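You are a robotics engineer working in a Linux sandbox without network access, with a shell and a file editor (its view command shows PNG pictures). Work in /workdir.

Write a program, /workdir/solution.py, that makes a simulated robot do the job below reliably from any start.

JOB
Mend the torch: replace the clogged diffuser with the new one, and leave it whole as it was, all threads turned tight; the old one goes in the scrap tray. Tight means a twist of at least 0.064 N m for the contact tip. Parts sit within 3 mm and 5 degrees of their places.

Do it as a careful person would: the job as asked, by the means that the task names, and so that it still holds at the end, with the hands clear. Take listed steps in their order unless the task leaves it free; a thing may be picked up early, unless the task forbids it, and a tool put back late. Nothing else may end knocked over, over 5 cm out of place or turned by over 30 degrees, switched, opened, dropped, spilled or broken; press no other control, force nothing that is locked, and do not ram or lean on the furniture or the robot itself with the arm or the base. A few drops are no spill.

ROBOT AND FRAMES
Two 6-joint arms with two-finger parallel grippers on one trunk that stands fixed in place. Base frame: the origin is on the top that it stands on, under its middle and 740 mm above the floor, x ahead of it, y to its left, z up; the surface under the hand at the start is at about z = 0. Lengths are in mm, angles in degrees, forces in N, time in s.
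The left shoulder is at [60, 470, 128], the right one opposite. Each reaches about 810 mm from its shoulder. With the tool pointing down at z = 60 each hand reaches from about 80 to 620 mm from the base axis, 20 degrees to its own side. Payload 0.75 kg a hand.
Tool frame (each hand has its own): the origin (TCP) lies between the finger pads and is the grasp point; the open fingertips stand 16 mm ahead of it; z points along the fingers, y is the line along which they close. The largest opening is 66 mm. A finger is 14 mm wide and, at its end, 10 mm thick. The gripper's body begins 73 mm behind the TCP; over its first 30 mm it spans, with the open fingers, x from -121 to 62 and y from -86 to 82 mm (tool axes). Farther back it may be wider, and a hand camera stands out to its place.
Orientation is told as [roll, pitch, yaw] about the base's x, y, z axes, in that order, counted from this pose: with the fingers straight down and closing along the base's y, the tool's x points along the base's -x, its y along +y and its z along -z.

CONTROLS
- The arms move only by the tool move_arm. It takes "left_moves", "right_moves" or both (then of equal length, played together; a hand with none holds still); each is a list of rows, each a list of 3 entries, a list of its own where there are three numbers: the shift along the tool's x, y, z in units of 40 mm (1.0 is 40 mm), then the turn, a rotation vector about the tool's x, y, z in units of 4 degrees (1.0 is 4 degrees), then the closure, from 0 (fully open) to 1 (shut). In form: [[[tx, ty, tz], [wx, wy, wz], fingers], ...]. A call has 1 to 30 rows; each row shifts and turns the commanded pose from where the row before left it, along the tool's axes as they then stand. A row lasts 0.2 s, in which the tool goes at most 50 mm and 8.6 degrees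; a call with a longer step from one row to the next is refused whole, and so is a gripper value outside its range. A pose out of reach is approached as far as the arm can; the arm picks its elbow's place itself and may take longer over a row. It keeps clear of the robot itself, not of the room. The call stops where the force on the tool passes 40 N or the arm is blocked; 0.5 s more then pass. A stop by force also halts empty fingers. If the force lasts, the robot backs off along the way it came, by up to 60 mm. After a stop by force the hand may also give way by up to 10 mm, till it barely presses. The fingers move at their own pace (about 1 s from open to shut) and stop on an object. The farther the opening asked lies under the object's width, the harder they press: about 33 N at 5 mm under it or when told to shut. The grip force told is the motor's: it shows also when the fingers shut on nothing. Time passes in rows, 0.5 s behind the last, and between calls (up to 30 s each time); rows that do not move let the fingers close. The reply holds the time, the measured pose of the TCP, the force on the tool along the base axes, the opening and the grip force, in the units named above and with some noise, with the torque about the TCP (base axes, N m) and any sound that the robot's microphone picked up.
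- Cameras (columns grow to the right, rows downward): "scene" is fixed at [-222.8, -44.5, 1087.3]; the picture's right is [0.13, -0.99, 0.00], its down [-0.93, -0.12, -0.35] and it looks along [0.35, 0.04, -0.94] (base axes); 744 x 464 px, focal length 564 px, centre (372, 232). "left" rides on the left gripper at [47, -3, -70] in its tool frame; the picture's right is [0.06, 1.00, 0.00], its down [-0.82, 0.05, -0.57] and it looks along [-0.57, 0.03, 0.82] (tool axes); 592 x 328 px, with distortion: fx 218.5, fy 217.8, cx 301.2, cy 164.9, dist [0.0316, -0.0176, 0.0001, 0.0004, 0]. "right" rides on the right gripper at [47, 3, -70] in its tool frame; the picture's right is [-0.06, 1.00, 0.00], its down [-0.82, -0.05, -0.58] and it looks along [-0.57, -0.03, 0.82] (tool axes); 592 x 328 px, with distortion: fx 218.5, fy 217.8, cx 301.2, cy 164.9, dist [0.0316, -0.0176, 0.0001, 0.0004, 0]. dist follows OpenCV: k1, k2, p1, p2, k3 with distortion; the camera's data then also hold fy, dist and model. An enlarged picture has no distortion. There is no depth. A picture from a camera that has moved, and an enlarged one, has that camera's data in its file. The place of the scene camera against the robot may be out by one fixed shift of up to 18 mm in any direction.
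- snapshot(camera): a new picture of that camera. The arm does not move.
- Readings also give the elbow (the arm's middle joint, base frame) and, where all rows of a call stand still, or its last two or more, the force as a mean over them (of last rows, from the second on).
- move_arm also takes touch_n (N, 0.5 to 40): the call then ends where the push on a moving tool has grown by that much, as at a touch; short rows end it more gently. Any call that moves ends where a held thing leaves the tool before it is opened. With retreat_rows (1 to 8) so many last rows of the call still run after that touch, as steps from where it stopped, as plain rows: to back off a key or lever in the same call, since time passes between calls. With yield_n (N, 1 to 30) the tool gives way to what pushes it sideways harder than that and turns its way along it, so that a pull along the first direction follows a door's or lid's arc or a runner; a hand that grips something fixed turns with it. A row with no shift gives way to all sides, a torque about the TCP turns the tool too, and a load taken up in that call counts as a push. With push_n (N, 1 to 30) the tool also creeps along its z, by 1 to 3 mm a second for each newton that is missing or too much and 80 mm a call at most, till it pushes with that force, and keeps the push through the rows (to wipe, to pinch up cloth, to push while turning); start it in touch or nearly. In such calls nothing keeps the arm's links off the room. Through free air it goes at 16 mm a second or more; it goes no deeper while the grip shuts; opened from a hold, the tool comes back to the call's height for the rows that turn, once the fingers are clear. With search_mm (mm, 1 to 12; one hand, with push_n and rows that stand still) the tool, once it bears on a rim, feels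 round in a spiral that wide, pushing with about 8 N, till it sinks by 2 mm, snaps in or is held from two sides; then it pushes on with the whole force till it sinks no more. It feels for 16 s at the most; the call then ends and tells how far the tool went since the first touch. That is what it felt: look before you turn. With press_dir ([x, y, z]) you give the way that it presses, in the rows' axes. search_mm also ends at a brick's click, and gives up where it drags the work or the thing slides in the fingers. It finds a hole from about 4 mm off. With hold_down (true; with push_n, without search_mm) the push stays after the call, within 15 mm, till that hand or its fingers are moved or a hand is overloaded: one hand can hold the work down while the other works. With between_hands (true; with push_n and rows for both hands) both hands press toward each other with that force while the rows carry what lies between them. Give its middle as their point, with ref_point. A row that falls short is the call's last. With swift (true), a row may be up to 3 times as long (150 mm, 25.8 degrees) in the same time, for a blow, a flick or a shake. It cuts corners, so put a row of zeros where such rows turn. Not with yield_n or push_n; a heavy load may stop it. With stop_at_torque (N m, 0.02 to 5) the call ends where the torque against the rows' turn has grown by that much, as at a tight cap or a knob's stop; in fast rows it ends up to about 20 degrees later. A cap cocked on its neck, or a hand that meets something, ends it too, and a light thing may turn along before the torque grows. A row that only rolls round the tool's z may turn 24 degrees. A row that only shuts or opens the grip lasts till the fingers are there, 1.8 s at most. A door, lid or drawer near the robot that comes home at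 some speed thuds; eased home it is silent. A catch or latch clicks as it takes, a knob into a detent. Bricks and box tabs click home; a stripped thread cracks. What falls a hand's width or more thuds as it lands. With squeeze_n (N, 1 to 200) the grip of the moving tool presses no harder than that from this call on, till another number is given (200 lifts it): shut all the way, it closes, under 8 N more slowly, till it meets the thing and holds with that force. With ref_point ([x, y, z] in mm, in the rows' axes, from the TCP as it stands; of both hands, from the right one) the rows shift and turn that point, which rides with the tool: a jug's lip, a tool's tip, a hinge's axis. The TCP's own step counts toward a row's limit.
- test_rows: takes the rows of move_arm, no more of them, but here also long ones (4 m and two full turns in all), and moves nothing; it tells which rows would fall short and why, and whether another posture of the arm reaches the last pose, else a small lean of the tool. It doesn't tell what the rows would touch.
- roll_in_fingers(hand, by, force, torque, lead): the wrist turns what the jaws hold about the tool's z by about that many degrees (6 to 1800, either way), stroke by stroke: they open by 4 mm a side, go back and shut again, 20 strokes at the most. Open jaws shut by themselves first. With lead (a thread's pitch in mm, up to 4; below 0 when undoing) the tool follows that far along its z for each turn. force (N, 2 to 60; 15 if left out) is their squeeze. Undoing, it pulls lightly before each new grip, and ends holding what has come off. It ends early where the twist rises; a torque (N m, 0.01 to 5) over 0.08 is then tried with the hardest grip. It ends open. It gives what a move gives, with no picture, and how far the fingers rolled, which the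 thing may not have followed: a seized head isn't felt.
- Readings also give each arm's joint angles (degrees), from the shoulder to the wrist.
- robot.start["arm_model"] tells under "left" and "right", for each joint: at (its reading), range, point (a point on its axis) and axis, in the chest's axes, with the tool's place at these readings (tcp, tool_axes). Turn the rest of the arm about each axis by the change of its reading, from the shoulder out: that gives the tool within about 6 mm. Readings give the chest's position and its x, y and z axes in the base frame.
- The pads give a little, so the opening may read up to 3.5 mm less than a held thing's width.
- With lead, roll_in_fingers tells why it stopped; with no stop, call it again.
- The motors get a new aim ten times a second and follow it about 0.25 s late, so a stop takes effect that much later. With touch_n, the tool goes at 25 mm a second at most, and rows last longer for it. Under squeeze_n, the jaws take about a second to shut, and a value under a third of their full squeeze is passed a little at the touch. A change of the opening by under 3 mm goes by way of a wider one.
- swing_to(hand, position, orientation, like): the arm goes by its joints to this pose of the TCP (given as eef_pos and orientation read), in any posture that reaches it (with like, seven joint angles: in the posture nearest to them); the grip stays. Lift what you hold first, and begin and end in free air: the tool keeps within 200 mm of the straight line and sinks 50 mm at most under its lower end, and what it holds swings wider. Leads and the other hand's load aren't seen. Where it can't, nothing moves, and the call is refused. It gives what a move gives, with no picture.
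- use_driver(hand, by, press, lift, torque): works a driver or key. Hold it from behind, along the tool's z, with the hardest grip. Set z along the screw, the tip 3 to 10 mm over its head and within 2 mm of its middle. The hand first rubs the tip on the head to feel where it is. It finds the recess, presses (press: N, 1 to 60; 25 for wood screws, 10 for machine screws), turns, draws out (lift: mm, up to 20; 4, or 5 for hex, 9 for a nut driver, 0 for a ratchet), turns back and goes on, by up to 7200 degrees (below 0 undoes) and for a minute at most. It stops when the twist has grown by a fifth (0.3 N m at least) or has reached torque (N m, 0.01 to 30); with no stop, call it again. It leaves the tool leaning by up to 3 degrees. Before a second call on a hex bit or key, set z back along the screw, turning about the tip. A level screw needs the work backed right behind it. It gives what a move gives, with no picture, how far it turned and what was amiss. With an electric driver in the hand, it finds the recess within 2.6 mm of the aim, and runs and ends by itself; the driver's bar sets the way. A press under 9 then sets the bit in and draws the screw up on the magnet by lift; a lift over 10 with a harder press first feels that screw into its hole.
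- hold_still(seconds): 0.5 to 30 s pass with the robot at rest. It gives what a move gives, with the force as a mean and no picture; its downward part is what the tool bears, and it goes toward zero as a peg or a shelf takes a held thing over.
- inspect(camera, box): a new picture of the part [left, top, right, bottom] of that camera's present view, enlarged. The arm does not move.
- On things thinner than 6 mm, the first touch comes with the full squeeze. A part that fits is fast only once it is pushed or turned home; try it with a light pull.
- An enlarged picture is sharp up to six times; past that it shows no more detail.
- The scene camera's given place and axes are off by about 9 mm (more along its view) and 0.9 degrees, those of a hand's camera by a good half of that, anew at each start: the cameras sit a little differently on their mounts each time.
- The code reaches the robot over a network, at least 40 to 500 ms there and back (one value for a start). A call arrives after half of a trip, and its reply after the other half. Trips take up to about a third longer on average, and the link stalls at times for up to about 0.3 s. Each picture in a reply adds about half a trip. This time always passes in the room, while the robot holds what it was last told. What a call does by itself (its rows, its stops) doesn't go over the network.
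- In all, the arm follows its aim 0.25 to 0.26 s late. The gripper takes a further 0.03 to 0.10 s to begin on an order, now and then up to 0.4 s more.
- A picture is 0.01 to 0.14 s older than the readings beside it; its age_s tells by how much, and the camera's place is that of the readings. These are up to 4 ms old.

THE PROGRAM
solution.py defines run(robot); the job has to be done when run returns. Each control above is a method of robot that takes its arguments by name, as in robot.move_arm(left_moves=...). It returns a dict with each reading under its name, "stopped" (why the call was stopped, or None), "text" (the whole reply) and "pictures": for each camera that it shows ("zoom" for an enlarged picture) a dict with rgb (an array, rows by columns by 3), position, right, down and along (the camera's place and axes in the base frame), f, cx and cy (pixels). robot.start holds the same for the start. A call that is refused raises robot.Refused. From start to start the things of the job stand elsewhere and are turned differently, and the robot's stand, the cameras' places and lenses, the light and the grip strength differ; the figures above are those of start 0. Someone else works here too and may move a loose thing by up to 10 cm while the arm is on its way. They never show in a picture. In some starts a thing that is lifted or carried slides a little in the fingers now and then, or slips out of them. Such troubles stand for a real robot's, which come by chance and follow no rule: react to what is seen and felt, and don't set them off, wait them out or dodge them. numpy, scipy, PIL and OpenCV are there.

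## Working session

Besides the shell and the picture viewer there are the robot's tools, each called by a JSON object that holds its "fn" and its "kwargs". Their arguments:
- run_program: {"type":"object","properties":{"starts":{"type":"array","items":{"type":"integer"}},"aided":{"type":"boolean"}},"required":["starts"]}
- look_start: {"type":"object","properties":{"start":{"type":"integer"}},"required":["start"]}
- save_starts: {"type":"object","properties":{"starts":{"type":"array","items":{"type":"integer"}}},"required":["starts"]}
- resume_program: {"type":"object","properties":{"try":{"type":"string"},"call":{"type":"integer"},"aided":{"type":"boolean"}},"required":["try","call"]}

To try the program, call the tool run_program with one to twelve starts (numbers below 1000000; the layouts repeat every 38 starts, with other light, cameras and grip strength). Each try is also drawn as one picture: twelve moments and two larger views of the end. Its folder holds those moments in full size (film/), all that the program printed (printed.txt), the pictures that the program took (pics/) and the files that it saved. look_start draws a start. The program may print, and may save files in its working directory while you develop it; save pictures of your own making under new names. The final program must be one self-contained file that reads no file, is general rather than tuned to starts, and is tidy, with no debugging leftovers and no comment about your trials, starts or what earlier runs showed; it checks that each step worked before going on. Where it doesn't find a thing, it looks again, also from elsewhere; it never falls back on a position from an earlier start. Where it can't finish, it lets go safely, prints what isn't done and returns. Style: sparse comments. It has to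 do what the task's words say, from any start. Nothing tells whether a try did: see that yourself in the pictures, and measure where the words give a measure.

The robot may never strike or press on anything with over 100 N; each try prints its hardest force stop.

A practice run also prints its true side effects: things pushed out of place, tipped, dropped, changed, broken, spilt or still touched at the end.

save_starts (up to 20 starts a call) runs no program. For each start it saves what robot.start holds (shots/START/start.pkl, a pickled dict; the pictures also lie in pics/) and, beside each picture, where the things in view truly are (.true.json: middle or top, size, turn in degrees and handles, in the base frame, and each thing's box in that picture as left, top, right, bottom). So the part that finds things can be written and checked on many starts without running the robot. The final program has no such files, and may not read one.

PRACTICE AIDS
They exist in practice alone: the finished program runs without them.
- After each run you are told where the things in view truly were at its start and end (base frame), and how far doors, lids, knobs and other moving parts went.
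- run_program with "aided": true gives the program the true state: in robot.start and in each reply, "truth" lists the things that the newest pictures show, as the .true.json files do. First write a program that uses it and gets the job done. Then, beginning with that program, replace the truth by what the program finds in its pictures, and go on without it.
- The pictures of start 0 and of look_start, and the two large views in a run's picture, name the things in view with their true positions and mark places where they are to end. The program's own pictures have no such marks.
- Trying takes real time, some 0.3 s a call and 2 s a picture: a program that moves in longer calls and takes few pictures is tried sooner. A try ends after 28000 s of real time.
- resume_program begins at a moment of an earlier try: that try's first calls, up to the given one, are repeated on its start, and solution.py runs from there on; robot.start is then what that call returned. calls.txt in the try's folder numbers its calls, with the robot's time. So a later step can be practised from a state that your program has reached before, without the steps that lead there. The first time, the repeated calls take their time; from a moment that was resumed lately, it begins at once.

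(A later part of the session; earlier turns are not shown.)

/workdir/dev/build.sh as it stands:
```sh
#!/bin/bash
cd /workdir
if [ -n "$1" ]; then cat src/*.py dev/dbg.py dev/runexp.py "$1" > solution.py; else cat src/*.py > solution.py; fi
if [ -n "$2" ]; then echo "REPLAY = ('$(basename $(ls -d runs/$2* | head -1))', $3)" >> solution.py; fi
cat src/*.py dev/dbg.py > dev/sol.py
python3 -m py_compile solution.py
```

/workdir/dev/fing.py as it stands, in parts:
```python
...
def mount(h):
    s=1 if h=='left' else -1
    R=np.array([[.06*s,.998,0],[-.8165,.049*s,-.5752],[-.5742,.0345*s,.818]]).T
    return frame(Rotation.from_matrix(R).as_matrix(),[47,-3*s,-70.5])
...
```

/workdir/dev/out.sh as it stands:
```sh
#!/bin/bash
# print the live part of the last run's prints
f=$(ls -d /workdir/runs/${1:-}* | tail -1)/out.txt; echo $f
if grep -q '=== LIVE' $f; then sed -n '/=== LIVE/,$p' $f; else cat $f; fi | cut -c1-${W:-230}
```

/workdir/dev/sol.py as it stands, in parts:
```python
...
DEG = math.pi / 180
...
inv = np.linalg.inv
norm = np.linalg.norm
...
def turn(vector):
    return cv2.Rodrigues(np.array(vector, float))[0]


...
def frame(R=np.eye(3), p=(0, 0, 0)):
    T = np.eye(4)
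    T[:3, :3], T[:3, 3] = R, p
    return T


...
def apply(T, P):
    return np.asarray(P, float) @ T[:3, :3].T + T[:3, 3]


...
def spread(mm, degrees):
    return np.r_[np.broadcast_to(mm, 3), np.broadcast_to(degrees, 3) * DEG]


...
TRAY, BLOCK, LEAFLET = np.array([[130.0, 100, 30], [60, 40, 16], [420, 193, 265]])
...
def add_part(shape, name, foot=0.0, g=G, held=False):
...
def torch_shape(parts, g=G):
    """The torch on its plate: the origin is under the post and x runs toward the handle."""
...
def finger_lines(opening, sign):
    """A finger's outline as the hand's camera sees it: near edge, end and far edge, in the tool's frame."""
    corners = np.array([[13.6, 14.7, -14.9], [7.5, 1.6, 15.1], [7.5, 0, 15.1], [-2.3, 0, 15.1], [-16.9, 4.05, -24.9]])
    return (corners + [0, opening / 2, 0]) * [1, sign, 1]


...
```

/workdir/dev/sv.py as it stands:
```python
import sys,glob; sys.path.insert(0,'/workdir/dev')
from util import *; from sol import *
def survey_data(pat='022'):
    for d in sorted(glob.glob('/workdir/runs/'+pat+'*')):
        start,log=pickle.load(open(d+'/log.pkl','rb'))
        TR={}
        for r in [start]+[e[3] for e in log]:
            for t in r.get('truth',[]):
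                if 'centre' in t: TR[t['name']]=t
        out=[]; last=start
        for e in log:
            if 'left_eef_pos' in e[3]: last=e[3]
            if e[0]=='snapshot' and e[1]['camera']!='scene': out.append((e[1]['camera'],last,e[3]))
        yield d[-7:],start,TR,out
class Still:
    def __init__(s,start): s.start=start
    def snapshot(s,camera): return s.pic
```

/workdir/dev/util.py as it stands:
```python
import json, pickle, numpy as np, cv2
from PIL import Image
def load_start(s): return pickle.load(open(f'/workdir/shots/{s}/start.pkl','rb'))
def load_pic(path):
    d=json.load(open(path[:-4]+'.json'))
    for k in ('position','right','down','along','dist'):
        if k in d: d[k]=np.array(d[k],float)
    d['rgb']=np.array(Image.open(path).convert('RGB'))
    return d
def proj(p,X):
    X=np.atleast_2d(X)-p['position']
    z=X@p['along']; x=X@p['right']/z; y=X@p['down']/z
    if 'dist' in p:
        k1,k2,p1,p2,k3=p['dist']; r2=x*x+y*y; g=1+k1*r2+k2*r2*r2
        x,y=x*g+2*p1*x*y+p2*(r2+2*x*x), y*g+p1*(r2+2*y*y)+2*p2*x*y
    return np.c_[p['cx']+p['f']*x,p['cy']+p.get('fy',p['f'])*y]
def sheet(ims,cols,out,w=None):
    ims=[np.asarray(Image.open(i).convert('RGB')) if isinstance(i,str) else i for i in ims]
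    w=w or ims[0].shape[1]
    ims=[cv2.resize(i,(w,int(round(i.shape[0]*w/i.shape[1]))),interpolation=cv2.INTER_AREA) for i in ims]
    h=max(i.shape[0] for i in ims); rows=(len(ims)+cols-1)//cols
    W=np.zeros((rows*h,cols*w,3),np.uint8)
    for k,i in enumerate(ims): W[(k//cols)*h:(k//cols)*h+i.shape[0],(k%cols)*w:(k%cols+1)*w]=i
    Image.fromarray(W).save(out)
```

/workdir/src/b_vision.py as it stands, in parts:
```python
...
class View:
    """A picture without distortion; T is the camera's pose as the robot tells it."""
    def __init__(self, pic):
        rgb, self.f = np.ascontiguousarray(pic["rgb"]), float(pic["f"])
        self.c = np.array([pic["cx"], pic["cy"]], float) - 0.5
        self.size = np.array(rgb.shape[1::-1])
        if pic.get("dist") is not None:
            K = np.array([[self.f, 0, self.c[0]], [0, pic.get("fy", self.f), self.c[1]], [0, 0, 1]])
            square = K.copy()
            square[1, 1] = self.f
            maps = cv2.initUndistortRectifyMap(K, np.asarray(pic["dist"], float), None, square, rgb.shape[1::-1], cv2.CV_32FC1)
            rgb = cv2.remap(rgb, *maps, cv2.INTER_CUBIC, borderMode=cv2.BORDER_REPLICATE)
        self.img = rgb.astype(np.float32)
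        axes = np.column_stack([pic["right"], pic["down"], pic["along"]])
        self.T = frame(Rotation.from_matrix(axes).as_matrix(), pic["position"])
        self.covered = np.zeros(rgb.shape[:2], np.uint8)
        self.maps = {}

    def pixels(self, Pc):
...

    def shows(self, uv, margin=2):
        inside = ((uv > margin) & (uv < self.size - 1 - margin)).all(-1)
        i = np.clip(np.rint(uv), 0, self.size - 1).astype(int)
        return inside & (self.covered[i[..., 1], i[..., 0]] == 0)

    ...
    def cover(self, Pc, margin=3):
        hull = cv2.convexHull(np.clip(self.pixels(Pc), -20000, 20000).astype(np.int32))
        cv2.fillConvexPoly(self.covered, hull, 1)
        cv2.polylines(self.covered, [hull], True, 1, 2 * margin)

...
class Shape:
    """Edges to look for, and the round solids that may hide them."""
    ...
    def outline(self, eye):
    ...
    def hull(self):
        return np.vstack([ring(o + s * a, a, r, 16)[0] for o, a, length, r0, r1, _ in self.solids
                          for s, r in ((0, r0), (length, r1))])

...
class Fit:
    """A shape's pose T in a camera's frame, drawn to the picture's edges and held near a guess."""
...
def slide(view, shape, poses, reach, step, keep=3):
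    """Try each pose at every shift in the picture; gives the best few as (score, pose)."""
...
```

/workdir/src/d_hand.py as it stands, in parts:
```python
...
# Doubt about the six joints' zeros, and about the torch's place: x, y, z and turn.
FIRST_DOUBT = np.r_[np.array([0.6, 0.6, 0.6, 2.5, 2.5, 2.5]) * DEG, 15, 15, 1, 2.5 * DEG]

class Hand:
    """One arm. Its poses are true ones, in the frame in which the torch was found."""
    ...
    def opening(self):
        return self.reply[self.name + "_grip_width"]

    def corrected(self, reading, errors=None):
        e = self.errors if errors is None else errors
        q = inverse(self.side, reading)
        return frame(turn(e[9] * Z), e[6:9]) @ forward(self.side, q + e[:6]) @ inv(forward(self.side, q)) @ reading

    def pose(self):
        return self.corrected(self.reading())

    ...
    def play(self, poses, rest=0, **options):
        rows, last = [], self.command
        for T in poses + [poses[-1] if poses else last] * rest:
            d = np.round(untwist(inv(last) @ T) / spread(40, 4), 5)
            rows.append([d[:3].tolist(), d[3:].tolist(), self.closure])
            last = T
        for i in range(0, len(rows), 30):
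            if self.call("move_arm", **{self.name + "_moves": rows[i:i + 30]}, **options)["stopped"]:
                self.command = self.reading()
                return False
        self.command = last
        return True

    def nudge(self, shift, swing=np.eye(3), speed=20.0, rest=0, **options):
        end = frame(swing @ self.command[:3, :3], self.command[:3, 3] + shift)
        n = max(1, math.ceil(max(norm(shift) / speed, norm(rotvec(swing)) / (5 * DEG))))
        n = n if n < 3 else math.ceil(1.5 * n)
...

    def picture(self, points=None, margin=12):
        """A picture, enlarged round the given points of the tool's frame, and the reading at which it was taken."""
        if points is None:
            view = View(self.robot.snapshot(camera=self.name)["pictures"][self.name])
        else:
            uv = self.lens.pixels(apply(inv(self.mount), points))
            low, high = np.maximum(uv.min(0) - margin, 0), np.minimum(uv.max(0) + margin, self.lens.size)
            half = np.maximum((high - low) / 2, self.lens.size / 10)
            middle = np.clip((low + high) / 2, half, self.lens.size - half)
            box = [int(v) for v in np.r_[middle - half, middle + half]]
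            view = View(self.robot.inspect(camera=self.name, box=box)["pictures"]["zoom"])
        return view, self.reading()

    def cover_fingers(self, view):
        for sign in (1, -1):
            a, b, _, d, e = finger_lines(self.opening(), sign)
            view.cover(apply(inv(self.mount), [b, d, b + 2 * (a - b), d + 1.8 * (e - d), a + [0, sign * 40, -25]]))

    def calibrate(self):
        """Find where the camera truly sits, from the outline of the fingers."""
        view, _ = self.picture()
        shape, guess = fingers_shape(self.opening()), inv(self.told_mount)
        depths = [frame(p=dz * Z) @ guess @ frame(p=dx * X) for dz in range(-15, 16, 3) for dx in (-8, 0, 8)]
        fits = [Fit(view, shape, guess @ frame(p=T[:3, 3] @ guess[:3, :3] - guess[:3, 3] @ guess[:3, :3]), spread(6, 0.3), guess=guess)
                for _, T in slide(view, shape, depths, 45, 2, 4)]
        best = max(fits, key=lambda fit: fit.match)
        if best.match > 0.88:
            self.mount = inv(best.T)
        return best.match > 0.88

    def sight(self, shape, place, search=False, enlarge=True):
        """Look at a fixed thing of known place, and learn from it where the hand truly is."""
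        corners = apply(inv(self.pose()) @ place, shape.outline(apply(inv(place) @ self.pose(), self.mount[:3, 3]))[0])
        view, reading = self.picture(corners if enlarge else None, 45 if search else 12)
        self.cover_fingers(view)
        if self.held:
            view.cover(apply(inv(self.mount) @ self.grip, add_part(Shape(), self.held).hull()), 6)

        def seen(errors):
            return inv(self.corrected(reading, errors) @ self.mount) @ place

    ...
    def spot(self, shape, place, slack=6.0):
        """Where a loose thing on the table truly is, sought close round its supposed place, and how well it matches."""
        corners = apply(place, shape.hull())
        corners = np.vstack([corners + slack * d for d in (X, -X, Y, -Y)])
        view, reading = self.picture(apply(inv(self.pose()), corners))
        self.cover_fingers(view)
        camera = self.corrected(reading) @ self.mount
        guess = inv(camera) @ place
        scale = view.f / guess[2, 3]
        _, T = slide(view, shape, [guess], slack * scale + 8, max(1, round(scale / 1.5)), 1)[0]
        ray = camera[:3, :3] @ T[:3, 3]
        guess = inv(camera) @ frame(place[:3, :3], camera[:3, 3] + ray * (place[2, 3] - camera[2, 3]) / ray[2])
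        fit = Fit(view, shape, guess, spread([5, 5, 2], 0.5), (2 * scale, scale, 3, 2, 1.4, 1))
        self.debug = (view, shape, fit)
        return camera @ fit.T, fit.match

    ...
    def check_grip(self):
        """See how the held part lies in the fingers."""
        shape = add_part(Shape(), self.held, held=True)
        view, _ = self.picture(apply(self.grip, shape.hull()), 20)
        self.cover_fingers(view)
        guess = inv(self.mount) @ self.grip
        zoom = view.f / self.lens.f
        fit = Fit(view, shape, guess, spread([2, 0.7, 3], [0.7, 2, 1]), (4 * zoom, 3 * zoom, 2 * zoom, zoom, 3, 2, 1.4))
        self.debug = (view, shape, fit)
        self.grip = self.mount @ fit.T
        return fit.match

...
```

```bash
cd /workdir && python3 - <<'E'
p='/workdir/src/d_hand.py'; s=open(p).read()
a=s.index('    def sight(self'); b=s.index('        def seen(errors):')
s=s[:a]+'''    def sight(self, shape, place, search=False):
        """Look at a fixed thing of known place, and learn from it where the hand truly is."""
        corners = apply(inv(self.pose()) @ place, shape.outline(apply(inv(place) @ self.pose(), self.mount[:3, 3]))[0])
        return self.learn(self.look(corners, 45 if search else 12), shape, place, search)

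    def learn(self, view, shape, place, search):
        reading = view.reading

'''+s[b:]
a=s.index('    def picture(self'); b=s.index('    def calibrate(self')
s=s[:a]+'''    def picture(self, points=None, margin=12):
        """A picture, enlarged round the given points of the tool's frame."""
        if points is None:
            view = View(self.robot.snapshot(camera=self.name)["pictures"][self.name])
        else:
            uv = self.lens.pixels(apply(inv(self.mount), points))
            low, high = np.maximum(uv.min(0) - margin, 0), np.minimum(uv.max(0) + margin, self.lens.size)
            half = np.clip((high - low) / 2, self.lens.size / 10, self.lens.size / 2)
            middle = np.clip((low + high) / 2, half, self.lens.size - half)
            box = [int(v) for v in np.r_[middle - half, middle + half]]
            view = View(self.robot.inspect(camera=self.name, box=box)["pictures"]["zoom"])
        view.reading = self.reading()
        self.locate_camera(view)
        return view

    def locate_camera(self, view):
        view.T = self.corrected(view.reading) @ self.mount

    def look(self, points=None, margin=12, cover_held=True):
        """A picture with the fingers and what they hold masked out."""
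        view = self.picture(points, margin)
        for sign in (1, -1):
            a, b, _, d, e = finger_lines(self.opening(), sign)
            view.cover(apply(inv(self.mount), [b, d, b + 2 * (a - b), d + 1.8 * (e - d), a + [0, sign * 40, -25]]))
        if self.held and cover_held:
            view.cover(apply(inv(self.mount) @ self.grip, add_part(Shape(), self.held).hull()), 6)
        return view

'''+s[b:]
s=s.replace("        view, _ = self.picture()\n","        view = self.picture()\n")
s=s.replace('''        view, reading = self.picture(apply(inv(self.pose()), corners))
        self.cover_fingers(view)
        camera = self.corrected(reading) @ self.mount
''','''        view = self.look(apply(inv(self.pose()), corners))
        camera = view.T
''')
s=s.replace('''        view, _ = self.picture(apply(self.grip, shape.hull()), 20)
        self.cover_fingers(view)
''','''        view = self.look(apply(self.grip, shape.hull()), 20, False)
''')
s=s.replace("15, 15, 1, 2.5 * DEG]","20, 20, 1, 4 * DEG]").replace("        return True\n\n\n\n","        return True\n\n")
open(p,'w').write(s)
p='/workdir/src/b_vision.py'; s=open(p).read()
s=s.replace('''    def shows(self''','''    def point_at(self, uv, height):
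        ray = self.T[:3, :3] @ self.ray(uv)
        return self.T[:3, 3] + ray * (height - self.T[2, 3]) / min(ray[2], -0.05)

    def project(self, P):
        return self.pixels(apply(inv(self.T), P))

    def colour(self, name):
        r, g, b = (self.img + 1).transpose(2, 0, 1)
        low, high = self.img.min(2), self.img.max(2)
        mask = {"green": lambda: (g > 1.14 * r) & (g > 1.08 * b) & (g > 30),
                "white": lambda: (low > 105) & (low > 0.72 * high) & (g < 1.1 * r),
                "red": lambda: (r > 1.8 * g) & (r > 110) & (g < 1.7 * b),
                "blue": lambda: (b > 1.35 * g) & (b > 2 * r) & (b > 100),
                "wood": lambda: (r > 1.07 * g) & (r < 1.45 * g) & (g > 1.2 * b) & (g < 1.75 * b) & (r > 120),
                "black": lambda: high < 45}[name]()
        return mask & (self.covered == 0)

    def shows(self''')
s=s.replace("        self.maps = {}\n","        self.maps, self.reading = {}, None\n")
open(p,'w').write(s)
E
cat > src/f_search.py <<'E'
# ---------------------------------------------------------------- finding things

def blobs(mask, least=6):
    """The patches of a mask, largest first, as (middle, mask)."""
    count, labels, stats, middles = cv2.connectedComponentsWithStats(mask.astype(np.uint8))
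    return [(middles[i], labels == i) for i in sorted(range(1, count), key=lambda i: -stats[i, 4])[:60] if stats[i, 4] >= least]


def standing(p, yaw=0.0):
    return frame(turn(yaw * Z), (p[0], p[1], 0))


def find_torch(view):
    """The whole torch's place in one picture, and how well it matches."""
    shape, tries = torch_shape(("nozzle",)), []
    for middle, _ in blobs(view.colour("blue"), 25)[:6]:
        grip = view.point_at(middle, 62)
        poses = [inv(view.T) @ standing(grip, a * DEG) @ frame(p=-92 * X) for a in range(0, 360, 6)]
        tries += slide(view, shape, poses, 26, 2, 3)
    best, place = 0.0, None
    for _, T in sorted(tries, key=lambda e: -e[0])[:6]:
        fit = Fit(view, shape, T, spread(20, 5))
        if fit.count > 120 and fit.match > best:
            seen = view.T @ fit.T
            best, place = fit.match, standing(seen[:3, 3], math.atan2(seen[1, 0], seen[0, 0]))
    return best, place


def box_faces(size):
    x, y, z = np.diag(size)
    corner = -(x + y) / 2
    return [(corner + z, x, y), (corner, x, z), (corner + y, z, x), (corner, z, y), (corner + x, y, z)]


def leaflet_faces():
    x, y, z = np.diag(LEAFLET)
    return [(-(x + y) / 2, x, y / 2 + z), ((x + y) / 2, -x, z - y / 2)]


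def find_body(views, colour, faces, near=None, reach=150):
    """The place on the table at which a convex body's outline holds most of its colour, or None."""
    random = np.random.default_rng(2)
    P, N = [], []
    total = sum(norm(np.cross(u, v)) for _, u, v in faces)
    for corner, u, v in faces:
        i = np.arange(round(360 * norm(np.cross(u, v)) / total))[:, None] + 0.5
        P.append(corner + i / len(i) * u + (i * 0.618034 % 1) * v)
        N.append(np.tile(np.cross(u, v) / len(i), (len(i), 1)))
    P, N = np.vstack(P), np.vstack(N)
    seeds, weights = [], []
    for view in views:
        own = view.colour(colour)
        weights.append(np.select([own, view.colour("green"), view.colour("black") | (view.covered > 0)], [1, -1, 0], -0.3))
        pixels = np.argwhere(own)[:, ::-1]
        for uv in pixels[random.integers(len(pixels), size=1500 // len(views))] if len(pixels) else []:
            p, yaw = P[random.integers(len(P))], random.uniform(0, math.pi)
            seeds.append(np.r_[(view.point_at(uv, p[2]) - turn(yaw * Z) @ p)[:2], yaw])

    def evidence(tries):
        """For each try, the solid angle over all pictures that speaks for it, and the one that was seen at all."""
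        c, s, zero = np.cos(tries[:, 2:]), np.sin(tries[:, 2:]), np.zeros((len(tries), 1))
        points, normals = (np.stack([c * A[:, 0] - s * A[:, 1], s * A[:, 0] + c * A[:, 1], zero + A[:, 2]], -1) for A in (P, N))
        points[..., :2] += tries[:, None, :2]
        speaks, seen = 0, 0
        for view, weight in zip(views, weights):
            back = view.T[:3, 3] - points
            uv = view.project(points)
            angle = np.maximum((normals * back).sum(-1), 0) / norm(back, axis=-1) ** 3 * ((uv > 0) & (uv < view.size - 1)).all(-1)
            i = np.clip(np.rint(uv), 0, view.size - 1).astype(int)
            w = weight[i[..., 1], i[..., 0]]
            speaks, seen = speaks + (angle * w).sum(1), seen + (angle * (w != 0)).sum(1)
        return speaks, seen

    middle, reach = (np.array([100.0, 0]), 560) if near is None else (near[:2], reach)
    tries = np.array([seed for seed in seeds if norm(seed[:2] - middle) < reach])
    if len(tries) == 0:
        return None
    for scale in np.geomspace(1, 0.05, 10):
        best = tries[np.argsort(-evidence(tries)[0])[:12]]
        tries = np.vstack([best, np.repeat(best, 16, 0) + random.normal(0, scale, (16 * len(best), 3)) * [norm(P, axis=1).mean() / 4, norm(P, axis=1).mean() / 4, 0.25]])
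    speaks, seen = evidence(best[:1])
    enough = seen[0] > 0.2 * total / min(norm(view.T[:3, 3] - np.r_[best[0, :2], 0]) for view in views) ** 2 / 2
    find_body.debug = (speaks[0] / max(seen[0], 1e-9), enough)
    return standing(best[0], best[0, 2]) if enough and speaks[0] > 0.5 * seen[0] else None


def white_specks(view):
    """Where small white things stand alone on the table."""
    found, green = [], view.colour("green")
    for middle, mask in blobs(cv2.morphologyEx(view.colour("white").astype(np.uint8), cv2.MORPH_CLOSE, np.ones((3, 3))), 4):
        p = view.point_at(middle, 18)
        scale = view.f / apply(inv(view.T), p)[2]
        disc = cv2.dilate(mask.astype(np.uint8), np.ones((2 * int(12 * scale) + 3,) * 2)) > 0
        if 50 < mask.sum() / scale ** 2 < 700 and green[disc & ~mask].mean() > 0.45:
            found.append(p * [1, 1, 0])
    return found


E
dev/build.sh; cat > dev/t1.py <<'E'
from sv import *
import time
for name,start,TR,out in survey_data(sys.argv[1]):
    R=Still(start); hands={n:Hand(R,n) for n in ('left','right')}; views=[]; t=time.time()
    for cam,last,r in out[1::2] if sys.argv[1].startswith('022') else out:
        h=hands[cam]; h.reply=last; R.pic=r; h.calibrate(); views.append((h,h.look()))
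    F=[find_torch(v) for h,v in views]; place=max(F,key=lambda f:f[0])[1]
    c=np.array(TR['steel gas nozzle']['centre'])
    print(name,'torch',['%.2f'%f[0] for f in F],place[:2,3]-c[:2],'%.1f'%np.degrees(math.atan2(place[1,0],place[0,0])),'%.1fs'%(time.time()-t))
    ok=[]
    for h,v in views: ok.append((h.learn(v,torch_shape(('nozzle',)),place,True), round(h.debug[2].match,2) if h.debug[2] else 0))
    e=np.mean([h.errors for h in hands.values()],0); S=inv(frame(turn(e[9]*Z),e[6:9]*[1,1,0])); place=S@place
    for h in hands.values():
        W=S@frame(turn(h.errors[9]*Z),h.errors[6:9]); h.errors[6:]=np.r_[W[:3,3],h.errors[9]-e[9]]
    print('   ',ok,place[:2,3]-c[:2],'%.1f'%np.degrees(math.atan2(place[1,0],place[0,0])))
    for h,v in views: h.locate_camera(v)
    V=[v for h,v in views]; t=time.time()
    true=standing(c,-np.radians(TR['steel gas nozzle']['yaw']))@inv(place)
    for key,col,faces in (('scrap tray','red',box_faces(TRAY)),('tip block','wood',box_faces(BLOCK)),('leaflet','white',leaflet_faces())):
        T=find_body(V,col,faces); g=TR.get(key)
        if T is None: print('   ',key,None,find_body.debug); continue
        T=true@T; yaw=np.degrees(math.atan2(T[1,0],T[0,0]))
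        print('   ',key,(T[:2,3]-g['centre'][:2]).round(0) if g else ('abs',T[:2,3].round(0)),round((yaw-(g['yaw'] if g else 0)+90)%180-90,1),'%.2f'%find_body.debug[0],end='')
    print('\n    specks',[[(apply(true,p)[:2]-TR['new diffuser']['centre'][:2]).round(0).tolist() for p in white_specks(v)] for v in V],'%.1fs'%(time.time()-t))
E
cd dev && python3 t1.py 022
```

```text
_start1 torch ['0.92', '0.90', '0.81', '0.84'] [-31.27 -10.1 ] 90.3 5.5s
    [(True, 0.91), (True, 0.91), (True, 0.84), (True, 0.85)] [2.38 1.05] 90.9
    scrap tray [-2.  1.] -0.1 0.70    tip block None (np.float64(0.4984425506020735), np.True_)
    leaflet [2. 1.] -1.4 0.81
    specks [[[-0.0, -2.0]], [[1.0, -1.0]], [[-4.0, 1.0]], [[-0.0, 2.0]]] 6.7s
start10 torch ['0.78', '0.77', '0.81', '0.84'] [19.37  4.65] -91.0 6.0s
    [(True, 0.8), (True, 0.81), (True, 0.84), (True, 0.86)] [-5.38  1.16] -89.7
    scrap tray [-1. -0.] -0.6 0.52    tip block None (np.float64(0.4978102565754823), np.True_)
    leaflet [-2. -1.] -0.2 0.86
    specks [[[1.0, -1.0], [-218.0, 58.0], [-163.0, -39.0]], [[2.0, 1.0]], [[0.0, -7.0], [-308.0, 92.0]], [[0.0, -2.0]]] 6.3s
start11 torch ['0.00', '0.90', '0.85', '0.91'] [-8.85 -8.49] -87.9 5.6s
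    [(True, 0.84), (True, 0.88), (True, 0.87), (True, 0.93)] [-0.24 -1.43] -89.8
    scrap tray [-0.  0.] 3.1 0.78    tip block [-0. -1.] -1.1 0.65    leaflet [0. 1.] 3.6 0.78
    specks [[[3.0, -1.0], [-20.0, 118.0]], [[-1.0, -2.0], [-0.0, 137.0]], [[-2.0, -1.0], [-53.0, 284.0]], [[0.0, -1.0], [-56.0, 282.0]]] 6.9s
start18 torch ['0.84', '0.89', '0.86', '0.86'] [-22.46 -21.08] -89.8 5.2s
    [(True, 0.87), (True, 0.88), (True, 0.87), (True, 0.86)] [-1.35  2.64] -89.5
    scrap tray [ 1. -2.] 0.7 0.74    tip block [-0.  0.] 2.1 0.52    leaflet [14. 61.] 0.8 0.70
    specks [[[-438.0, 104.0], [0.0, -2.0]], [[-185.0, 125.0], [2.0, -1.0], [-154.0, 90.0]], [[-1.0, -1.0]], [[0.0, -0.0]]] 5.9s
start28 torch ['0.90', '0.88', '0.87', '0.88'] [-5.   -9.04] 91.3 6.4s
    [(True, 0.89), (True, 0.9), (True, 0.89), (True, 0.89)] [-5.69  3.67] 91.2
    scrap tray [-1. -1.] 0.8 0.74    tip block None (np.float64(0.4213496540333964), np.True_)
    leaflet [ 2. -4.] 2.6 0.77
    specks [[[2.0, -1.0], [185.0, -43.0]], [[112.0, 226.0], [0.0, -0.0]], [[-3.0, 1.0], [107.0, 220.0]], [[-1.0, -1.0], [405.0, 249.0]]] 4.7s
start31 torch ['0.88', '0.90', '0.90', '0.88'] [14.21 13.23] 90.9 6.3s
    [(True, 0.9), (True, 0.91), (True, 0.92), (True, 0.88)] [-6.96  4.08] 90.1
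    scrap tray [ 2. -5.] 1.7 0.66    tip block None (np.float64(0.446240907430028), np.True_)
    leaflet [ 1. -2.] 0.5 0.77
    specks [[[0.0, -1.0]], [[-0.0, -1.0]], [[-42.0, 167.0], [-0.0, 5.0]], [[1.0, 4.0]]] 4.4s
start36 torch ['0.84', '0.83', '0.86', '0.87'] [-10.3    4.76] -87.6 5.8s
    [(True, 0.85), (True, 0.84), (True, 0.88), (True, 0.89)] [-0.93 -3.03] -90.0
    scrap tray [-0.  5.] -1.2 0.72    tip block [-0.  0.] 1.3 0.71    leaflet [ 5. 13.] 7.3 0.77
    specks [[[1.0, -2.0]], [[1.0, -2.0], [-127.0, 122.0]], [[-224.0, 189.0], [-1.0, -2.0]], [[1.0, -1.0]]] 4.7s
_start7 torch ['0.00', '0.49', '0.86', '0.88'] [-27.3  -24.79] -85.6 4.2s
    [(True, 0.9), (True, 0.91), (True, 0.88), (True, 0.9)] [ 8.53 -3.78] -89.6
    scrap tray [-1.  4.] -1.0 0.69    tip block [-0.  0.] 2.0 0.67    leaflet [-9. 11.] 0.4 0.81
    specks [[[1.0, -1.0]], [[-61.0, -325.0], [0.0, 0.0], [52.0, -707.0]], [[-4.0, -3.0]], [[1.0, -1.0]]] 4.7s
```

```bash
cd /workdir; W=250 dev/out.sh 018 | sed -e 's/np.float64//g' | cut -c1-235 | tail -42
```

```text
/workdir/runs/018_start0/out.txt
=== LIVE
spot 0.9764705882352941 [  73.26 -201.87    0.16]
spot 0.9529411764705882 [  73.14 -202.06   -0.37]
spot 0.8117647058823529 [  73.05 -201.45   -1.35] [('new', [74.0, -202.0, 11.0], 0, 156.0), ('con', [177.0, 240.0, 243.0], 0, -140.0), ('ste', [152.0, 228.0, 38.0], 0, -80.0), ('clo', [169.0, -261.0, 15.0], 0, -110.0)]
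#168 at t 217.2 [  73.35 -202.3    20.48] tilt [-0.09 -0.08] yaw 86.8 sup 2.4 tz 0.02 w 39.9 0.2 
#169 shut t 218.7 [  73.43 -202.31   19.78] tilt [-0.08  0.02] yaw 86.8 sup 1.0 tz 0.04 w 16.6 33.2 
[-0.84  0.   21.13] 0.9122807017543859 [ 0.31 -0.25 20.94] [-0.73  0.33]
  sight True 1.00 237 [ 0.21 -0.11 -0.14] [('new', [144.0, -11.0, 214.0], 1, 149.0), ('con', [177.0, 240.0, 243.0], 0, -140.0)]
grip 0.8771929824561403 [ 0.33 -0.27 20.98] [-1.01  0.58]
  sight True 0.97 209 [-0.09  0.13  0.15] [('new', [145.0, -9.0, 192.0], 1, 149.0), ('con', [177.0, 240.0, 243.0], 0, -140.0)]
True
  sight True 0.96 180 [ 0.16  0.02 -0.06] [('new', [143.0, -10.0, 182.0], 1, 149.0), ('con', [177.0, 240.0, 243.0], 0, -140.0)]
#186 hover foot [ -0.05   0.02 169.14] t 233.6 [144.84  -9.93 190.12] tilt [-0.28  0.89] yaw 79.7 sup -1.4 tz 0.03 w 16.6 33.2 
#188 down [('new', [143.0, -9.0, 181.0], 1, 149.0)] foot [  0.06   0.59 168.73] t 234.7 [144.94  -9.43 189.71] tilt [-0.24  1.09] yaw 79.7 sup 2.1 tz 0.02 w 16.6 33.0 
#190 down [('new', [143.0, -10.0, 178.0], 1, 149.0)] foot [ -0.05   0.06 165.03] t 235.8 [144.83  -9.96 186.01] tilt [-0.24  1.09] yaw 79.7 sup 3.3 tz 0.02 w 16.6 33.3 
#192 down [('new', [143.0, -10.0, 178.0], 1, 149.0)] foot [ -0.02   0.11 165.01] t 236.8 [144.83 -10.06 185.99] tilt [-0.16  1.48] yaw 79.7 sup 4.8 tz -0.02 w 16.6 33.1 
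#194 down [('new', [143.0, -10.0, 178.0], 2, 149.0)] foot [ -0.01   0.15 165.01] t 237.9 [144.83 -10.06 185.99] tilt [-0.14  1.58] yaw 79.7 sup 7.5 tz 0.01 w 16.6 32.4 
#196 down [('new', [143.0, -10.0, 178.0], 2, 149.0)] foot [  0.02   0.13 164.99] t 238.9 [144.83 -10.26 185.97] tilt [-0.04  2.07] yaw 79.7 sup 10.5 tz 0.03 w 16.6 33.1 
#198 down [('new', [143.0, -10.0, 178.0], 2, 149.0)] foot [  0.15   0.17 164.97] t 240.0 [144.93 -10.36 185.95] tilt [0.03 2.46] yaw 79.7 sup 13.2 tz 0.01 w 16.6 33.4 
#200 down [('new', [145.0, -11.0, 172.0], 2, 148.0)] foot [  1.31  -0.55 158.78] t 241.0 [146.11 -11.   179.76] tilt [0.   2.26] yaw 79.5 sup 3.4 tz 0.0 w 16.6 33.2 
#202 down [('new', [145.0, -10.0, 169.0], 2, 148.0)] foot [  1.5   -0.56 156.08] t 242.1 [146.3  -11.02 177.06] tilt [-0.    2.26] yaw 79.6 sup 3.2 tz -0.01 w 16.6 33.0 
#204 down [('new', [145.0, -10.0, 166.0], 2, 148.0)] foot [  1.49  -0.38 153.38] t 243.1 [146.29 -10.84 174.36] tilt [-0.    2.26] yaw 79.6 sup 2.2 tz -0.01 w 16.6 32.9 
  sight True 0.98 345 [ 0.14 -0.15 -0.04] [('new', [145.0, -10.0, 156.0], 0, 146.0), ('con', [177.0, 240.0, 244.0], 0, -140.0)]
  sight True 0.97 214 [ 0.12 -0.64 -0.19] [('new', [145.0, -10.0, 156.0], 0, 146.0), ('con', [145.0, -4.0, 216.0], 0, -140.0)]
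grip 0.6619718309859155 [-1.36  0.17 27.37] [-0.2  -0.06]
  sight True 0.95 206 [ 0.03 -0.1   0.04] [('new', [145.0, -10.0, 156.0], 0, 146.0), ('con', [146.0, -9.0, 202.0], 0, -140.0)]
False
  sight True 0.96 193 [-0.11 -0.05 -0.08] [('new', [145.0, -10.0, 156.0], 0, 146.0), ('con', [145.0, -8.0, 194.0], 1, -140.0)]
#224 hover foot [ -0.58  -0.23 173.51] t 261.5 [143.96  -8.67 200.87] tilt [ 0.12 -0.53] yaw -80.1 sup -0.9 tz -0.01 w 11.0 32.9 
#226 down [('con', [145.0, -10.0, 194.0], 1, -140.0)] foot [ -0.27  -2.02 172.98] t 262.6 [144.24 -10.27 200.33] tilt [ 0.19 -0.93] yaw -80.0 sup 0.9 tz 0.01 w 11.0 32.9 
#228 down [('con', [145.0, -9.0, 189.0], 1, -140.0)] foot [ -0.48  -1.51 168.99] t 263.7 [144.05  -9.85 196.35] tilt [ 0.15 -0.73] yaw -80.1 sup 1.1 tz 0.02 w 11.0 33.0 
#230 down [('con', [145.0, -9.0, 185.0], 1, -140.0)] foot [ -0.17  -1.13 164.88] t 264.7 [144.35  -9.42 192.23] tilt [ 0.17 -0.82] yaw -80.2 sup -0.4 tz 0.0 w 11.0 33.0 
#232 down [('con', [145.0, -9.0, 184.0], 2, -140.0)] foot [ -0.44  -1.61 163.65] t 265.9 [144.05  -9.71 190.99] tilt [ 0.23 -1.22] yaw -80.2 sup 0.3 tz -0.02 w 11.0 33.3 
#234 down [('con', [145.0, -10.0, 183.0], 0, -140.0)] foot [ -0.13  -2.15 162.83] t 267.0 [144.34 -10.11 190.16] tilt [ 0.28 -1.52] yaw -80.1 sup 3.6 tz 0.01 w 11.0 32.6 
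```

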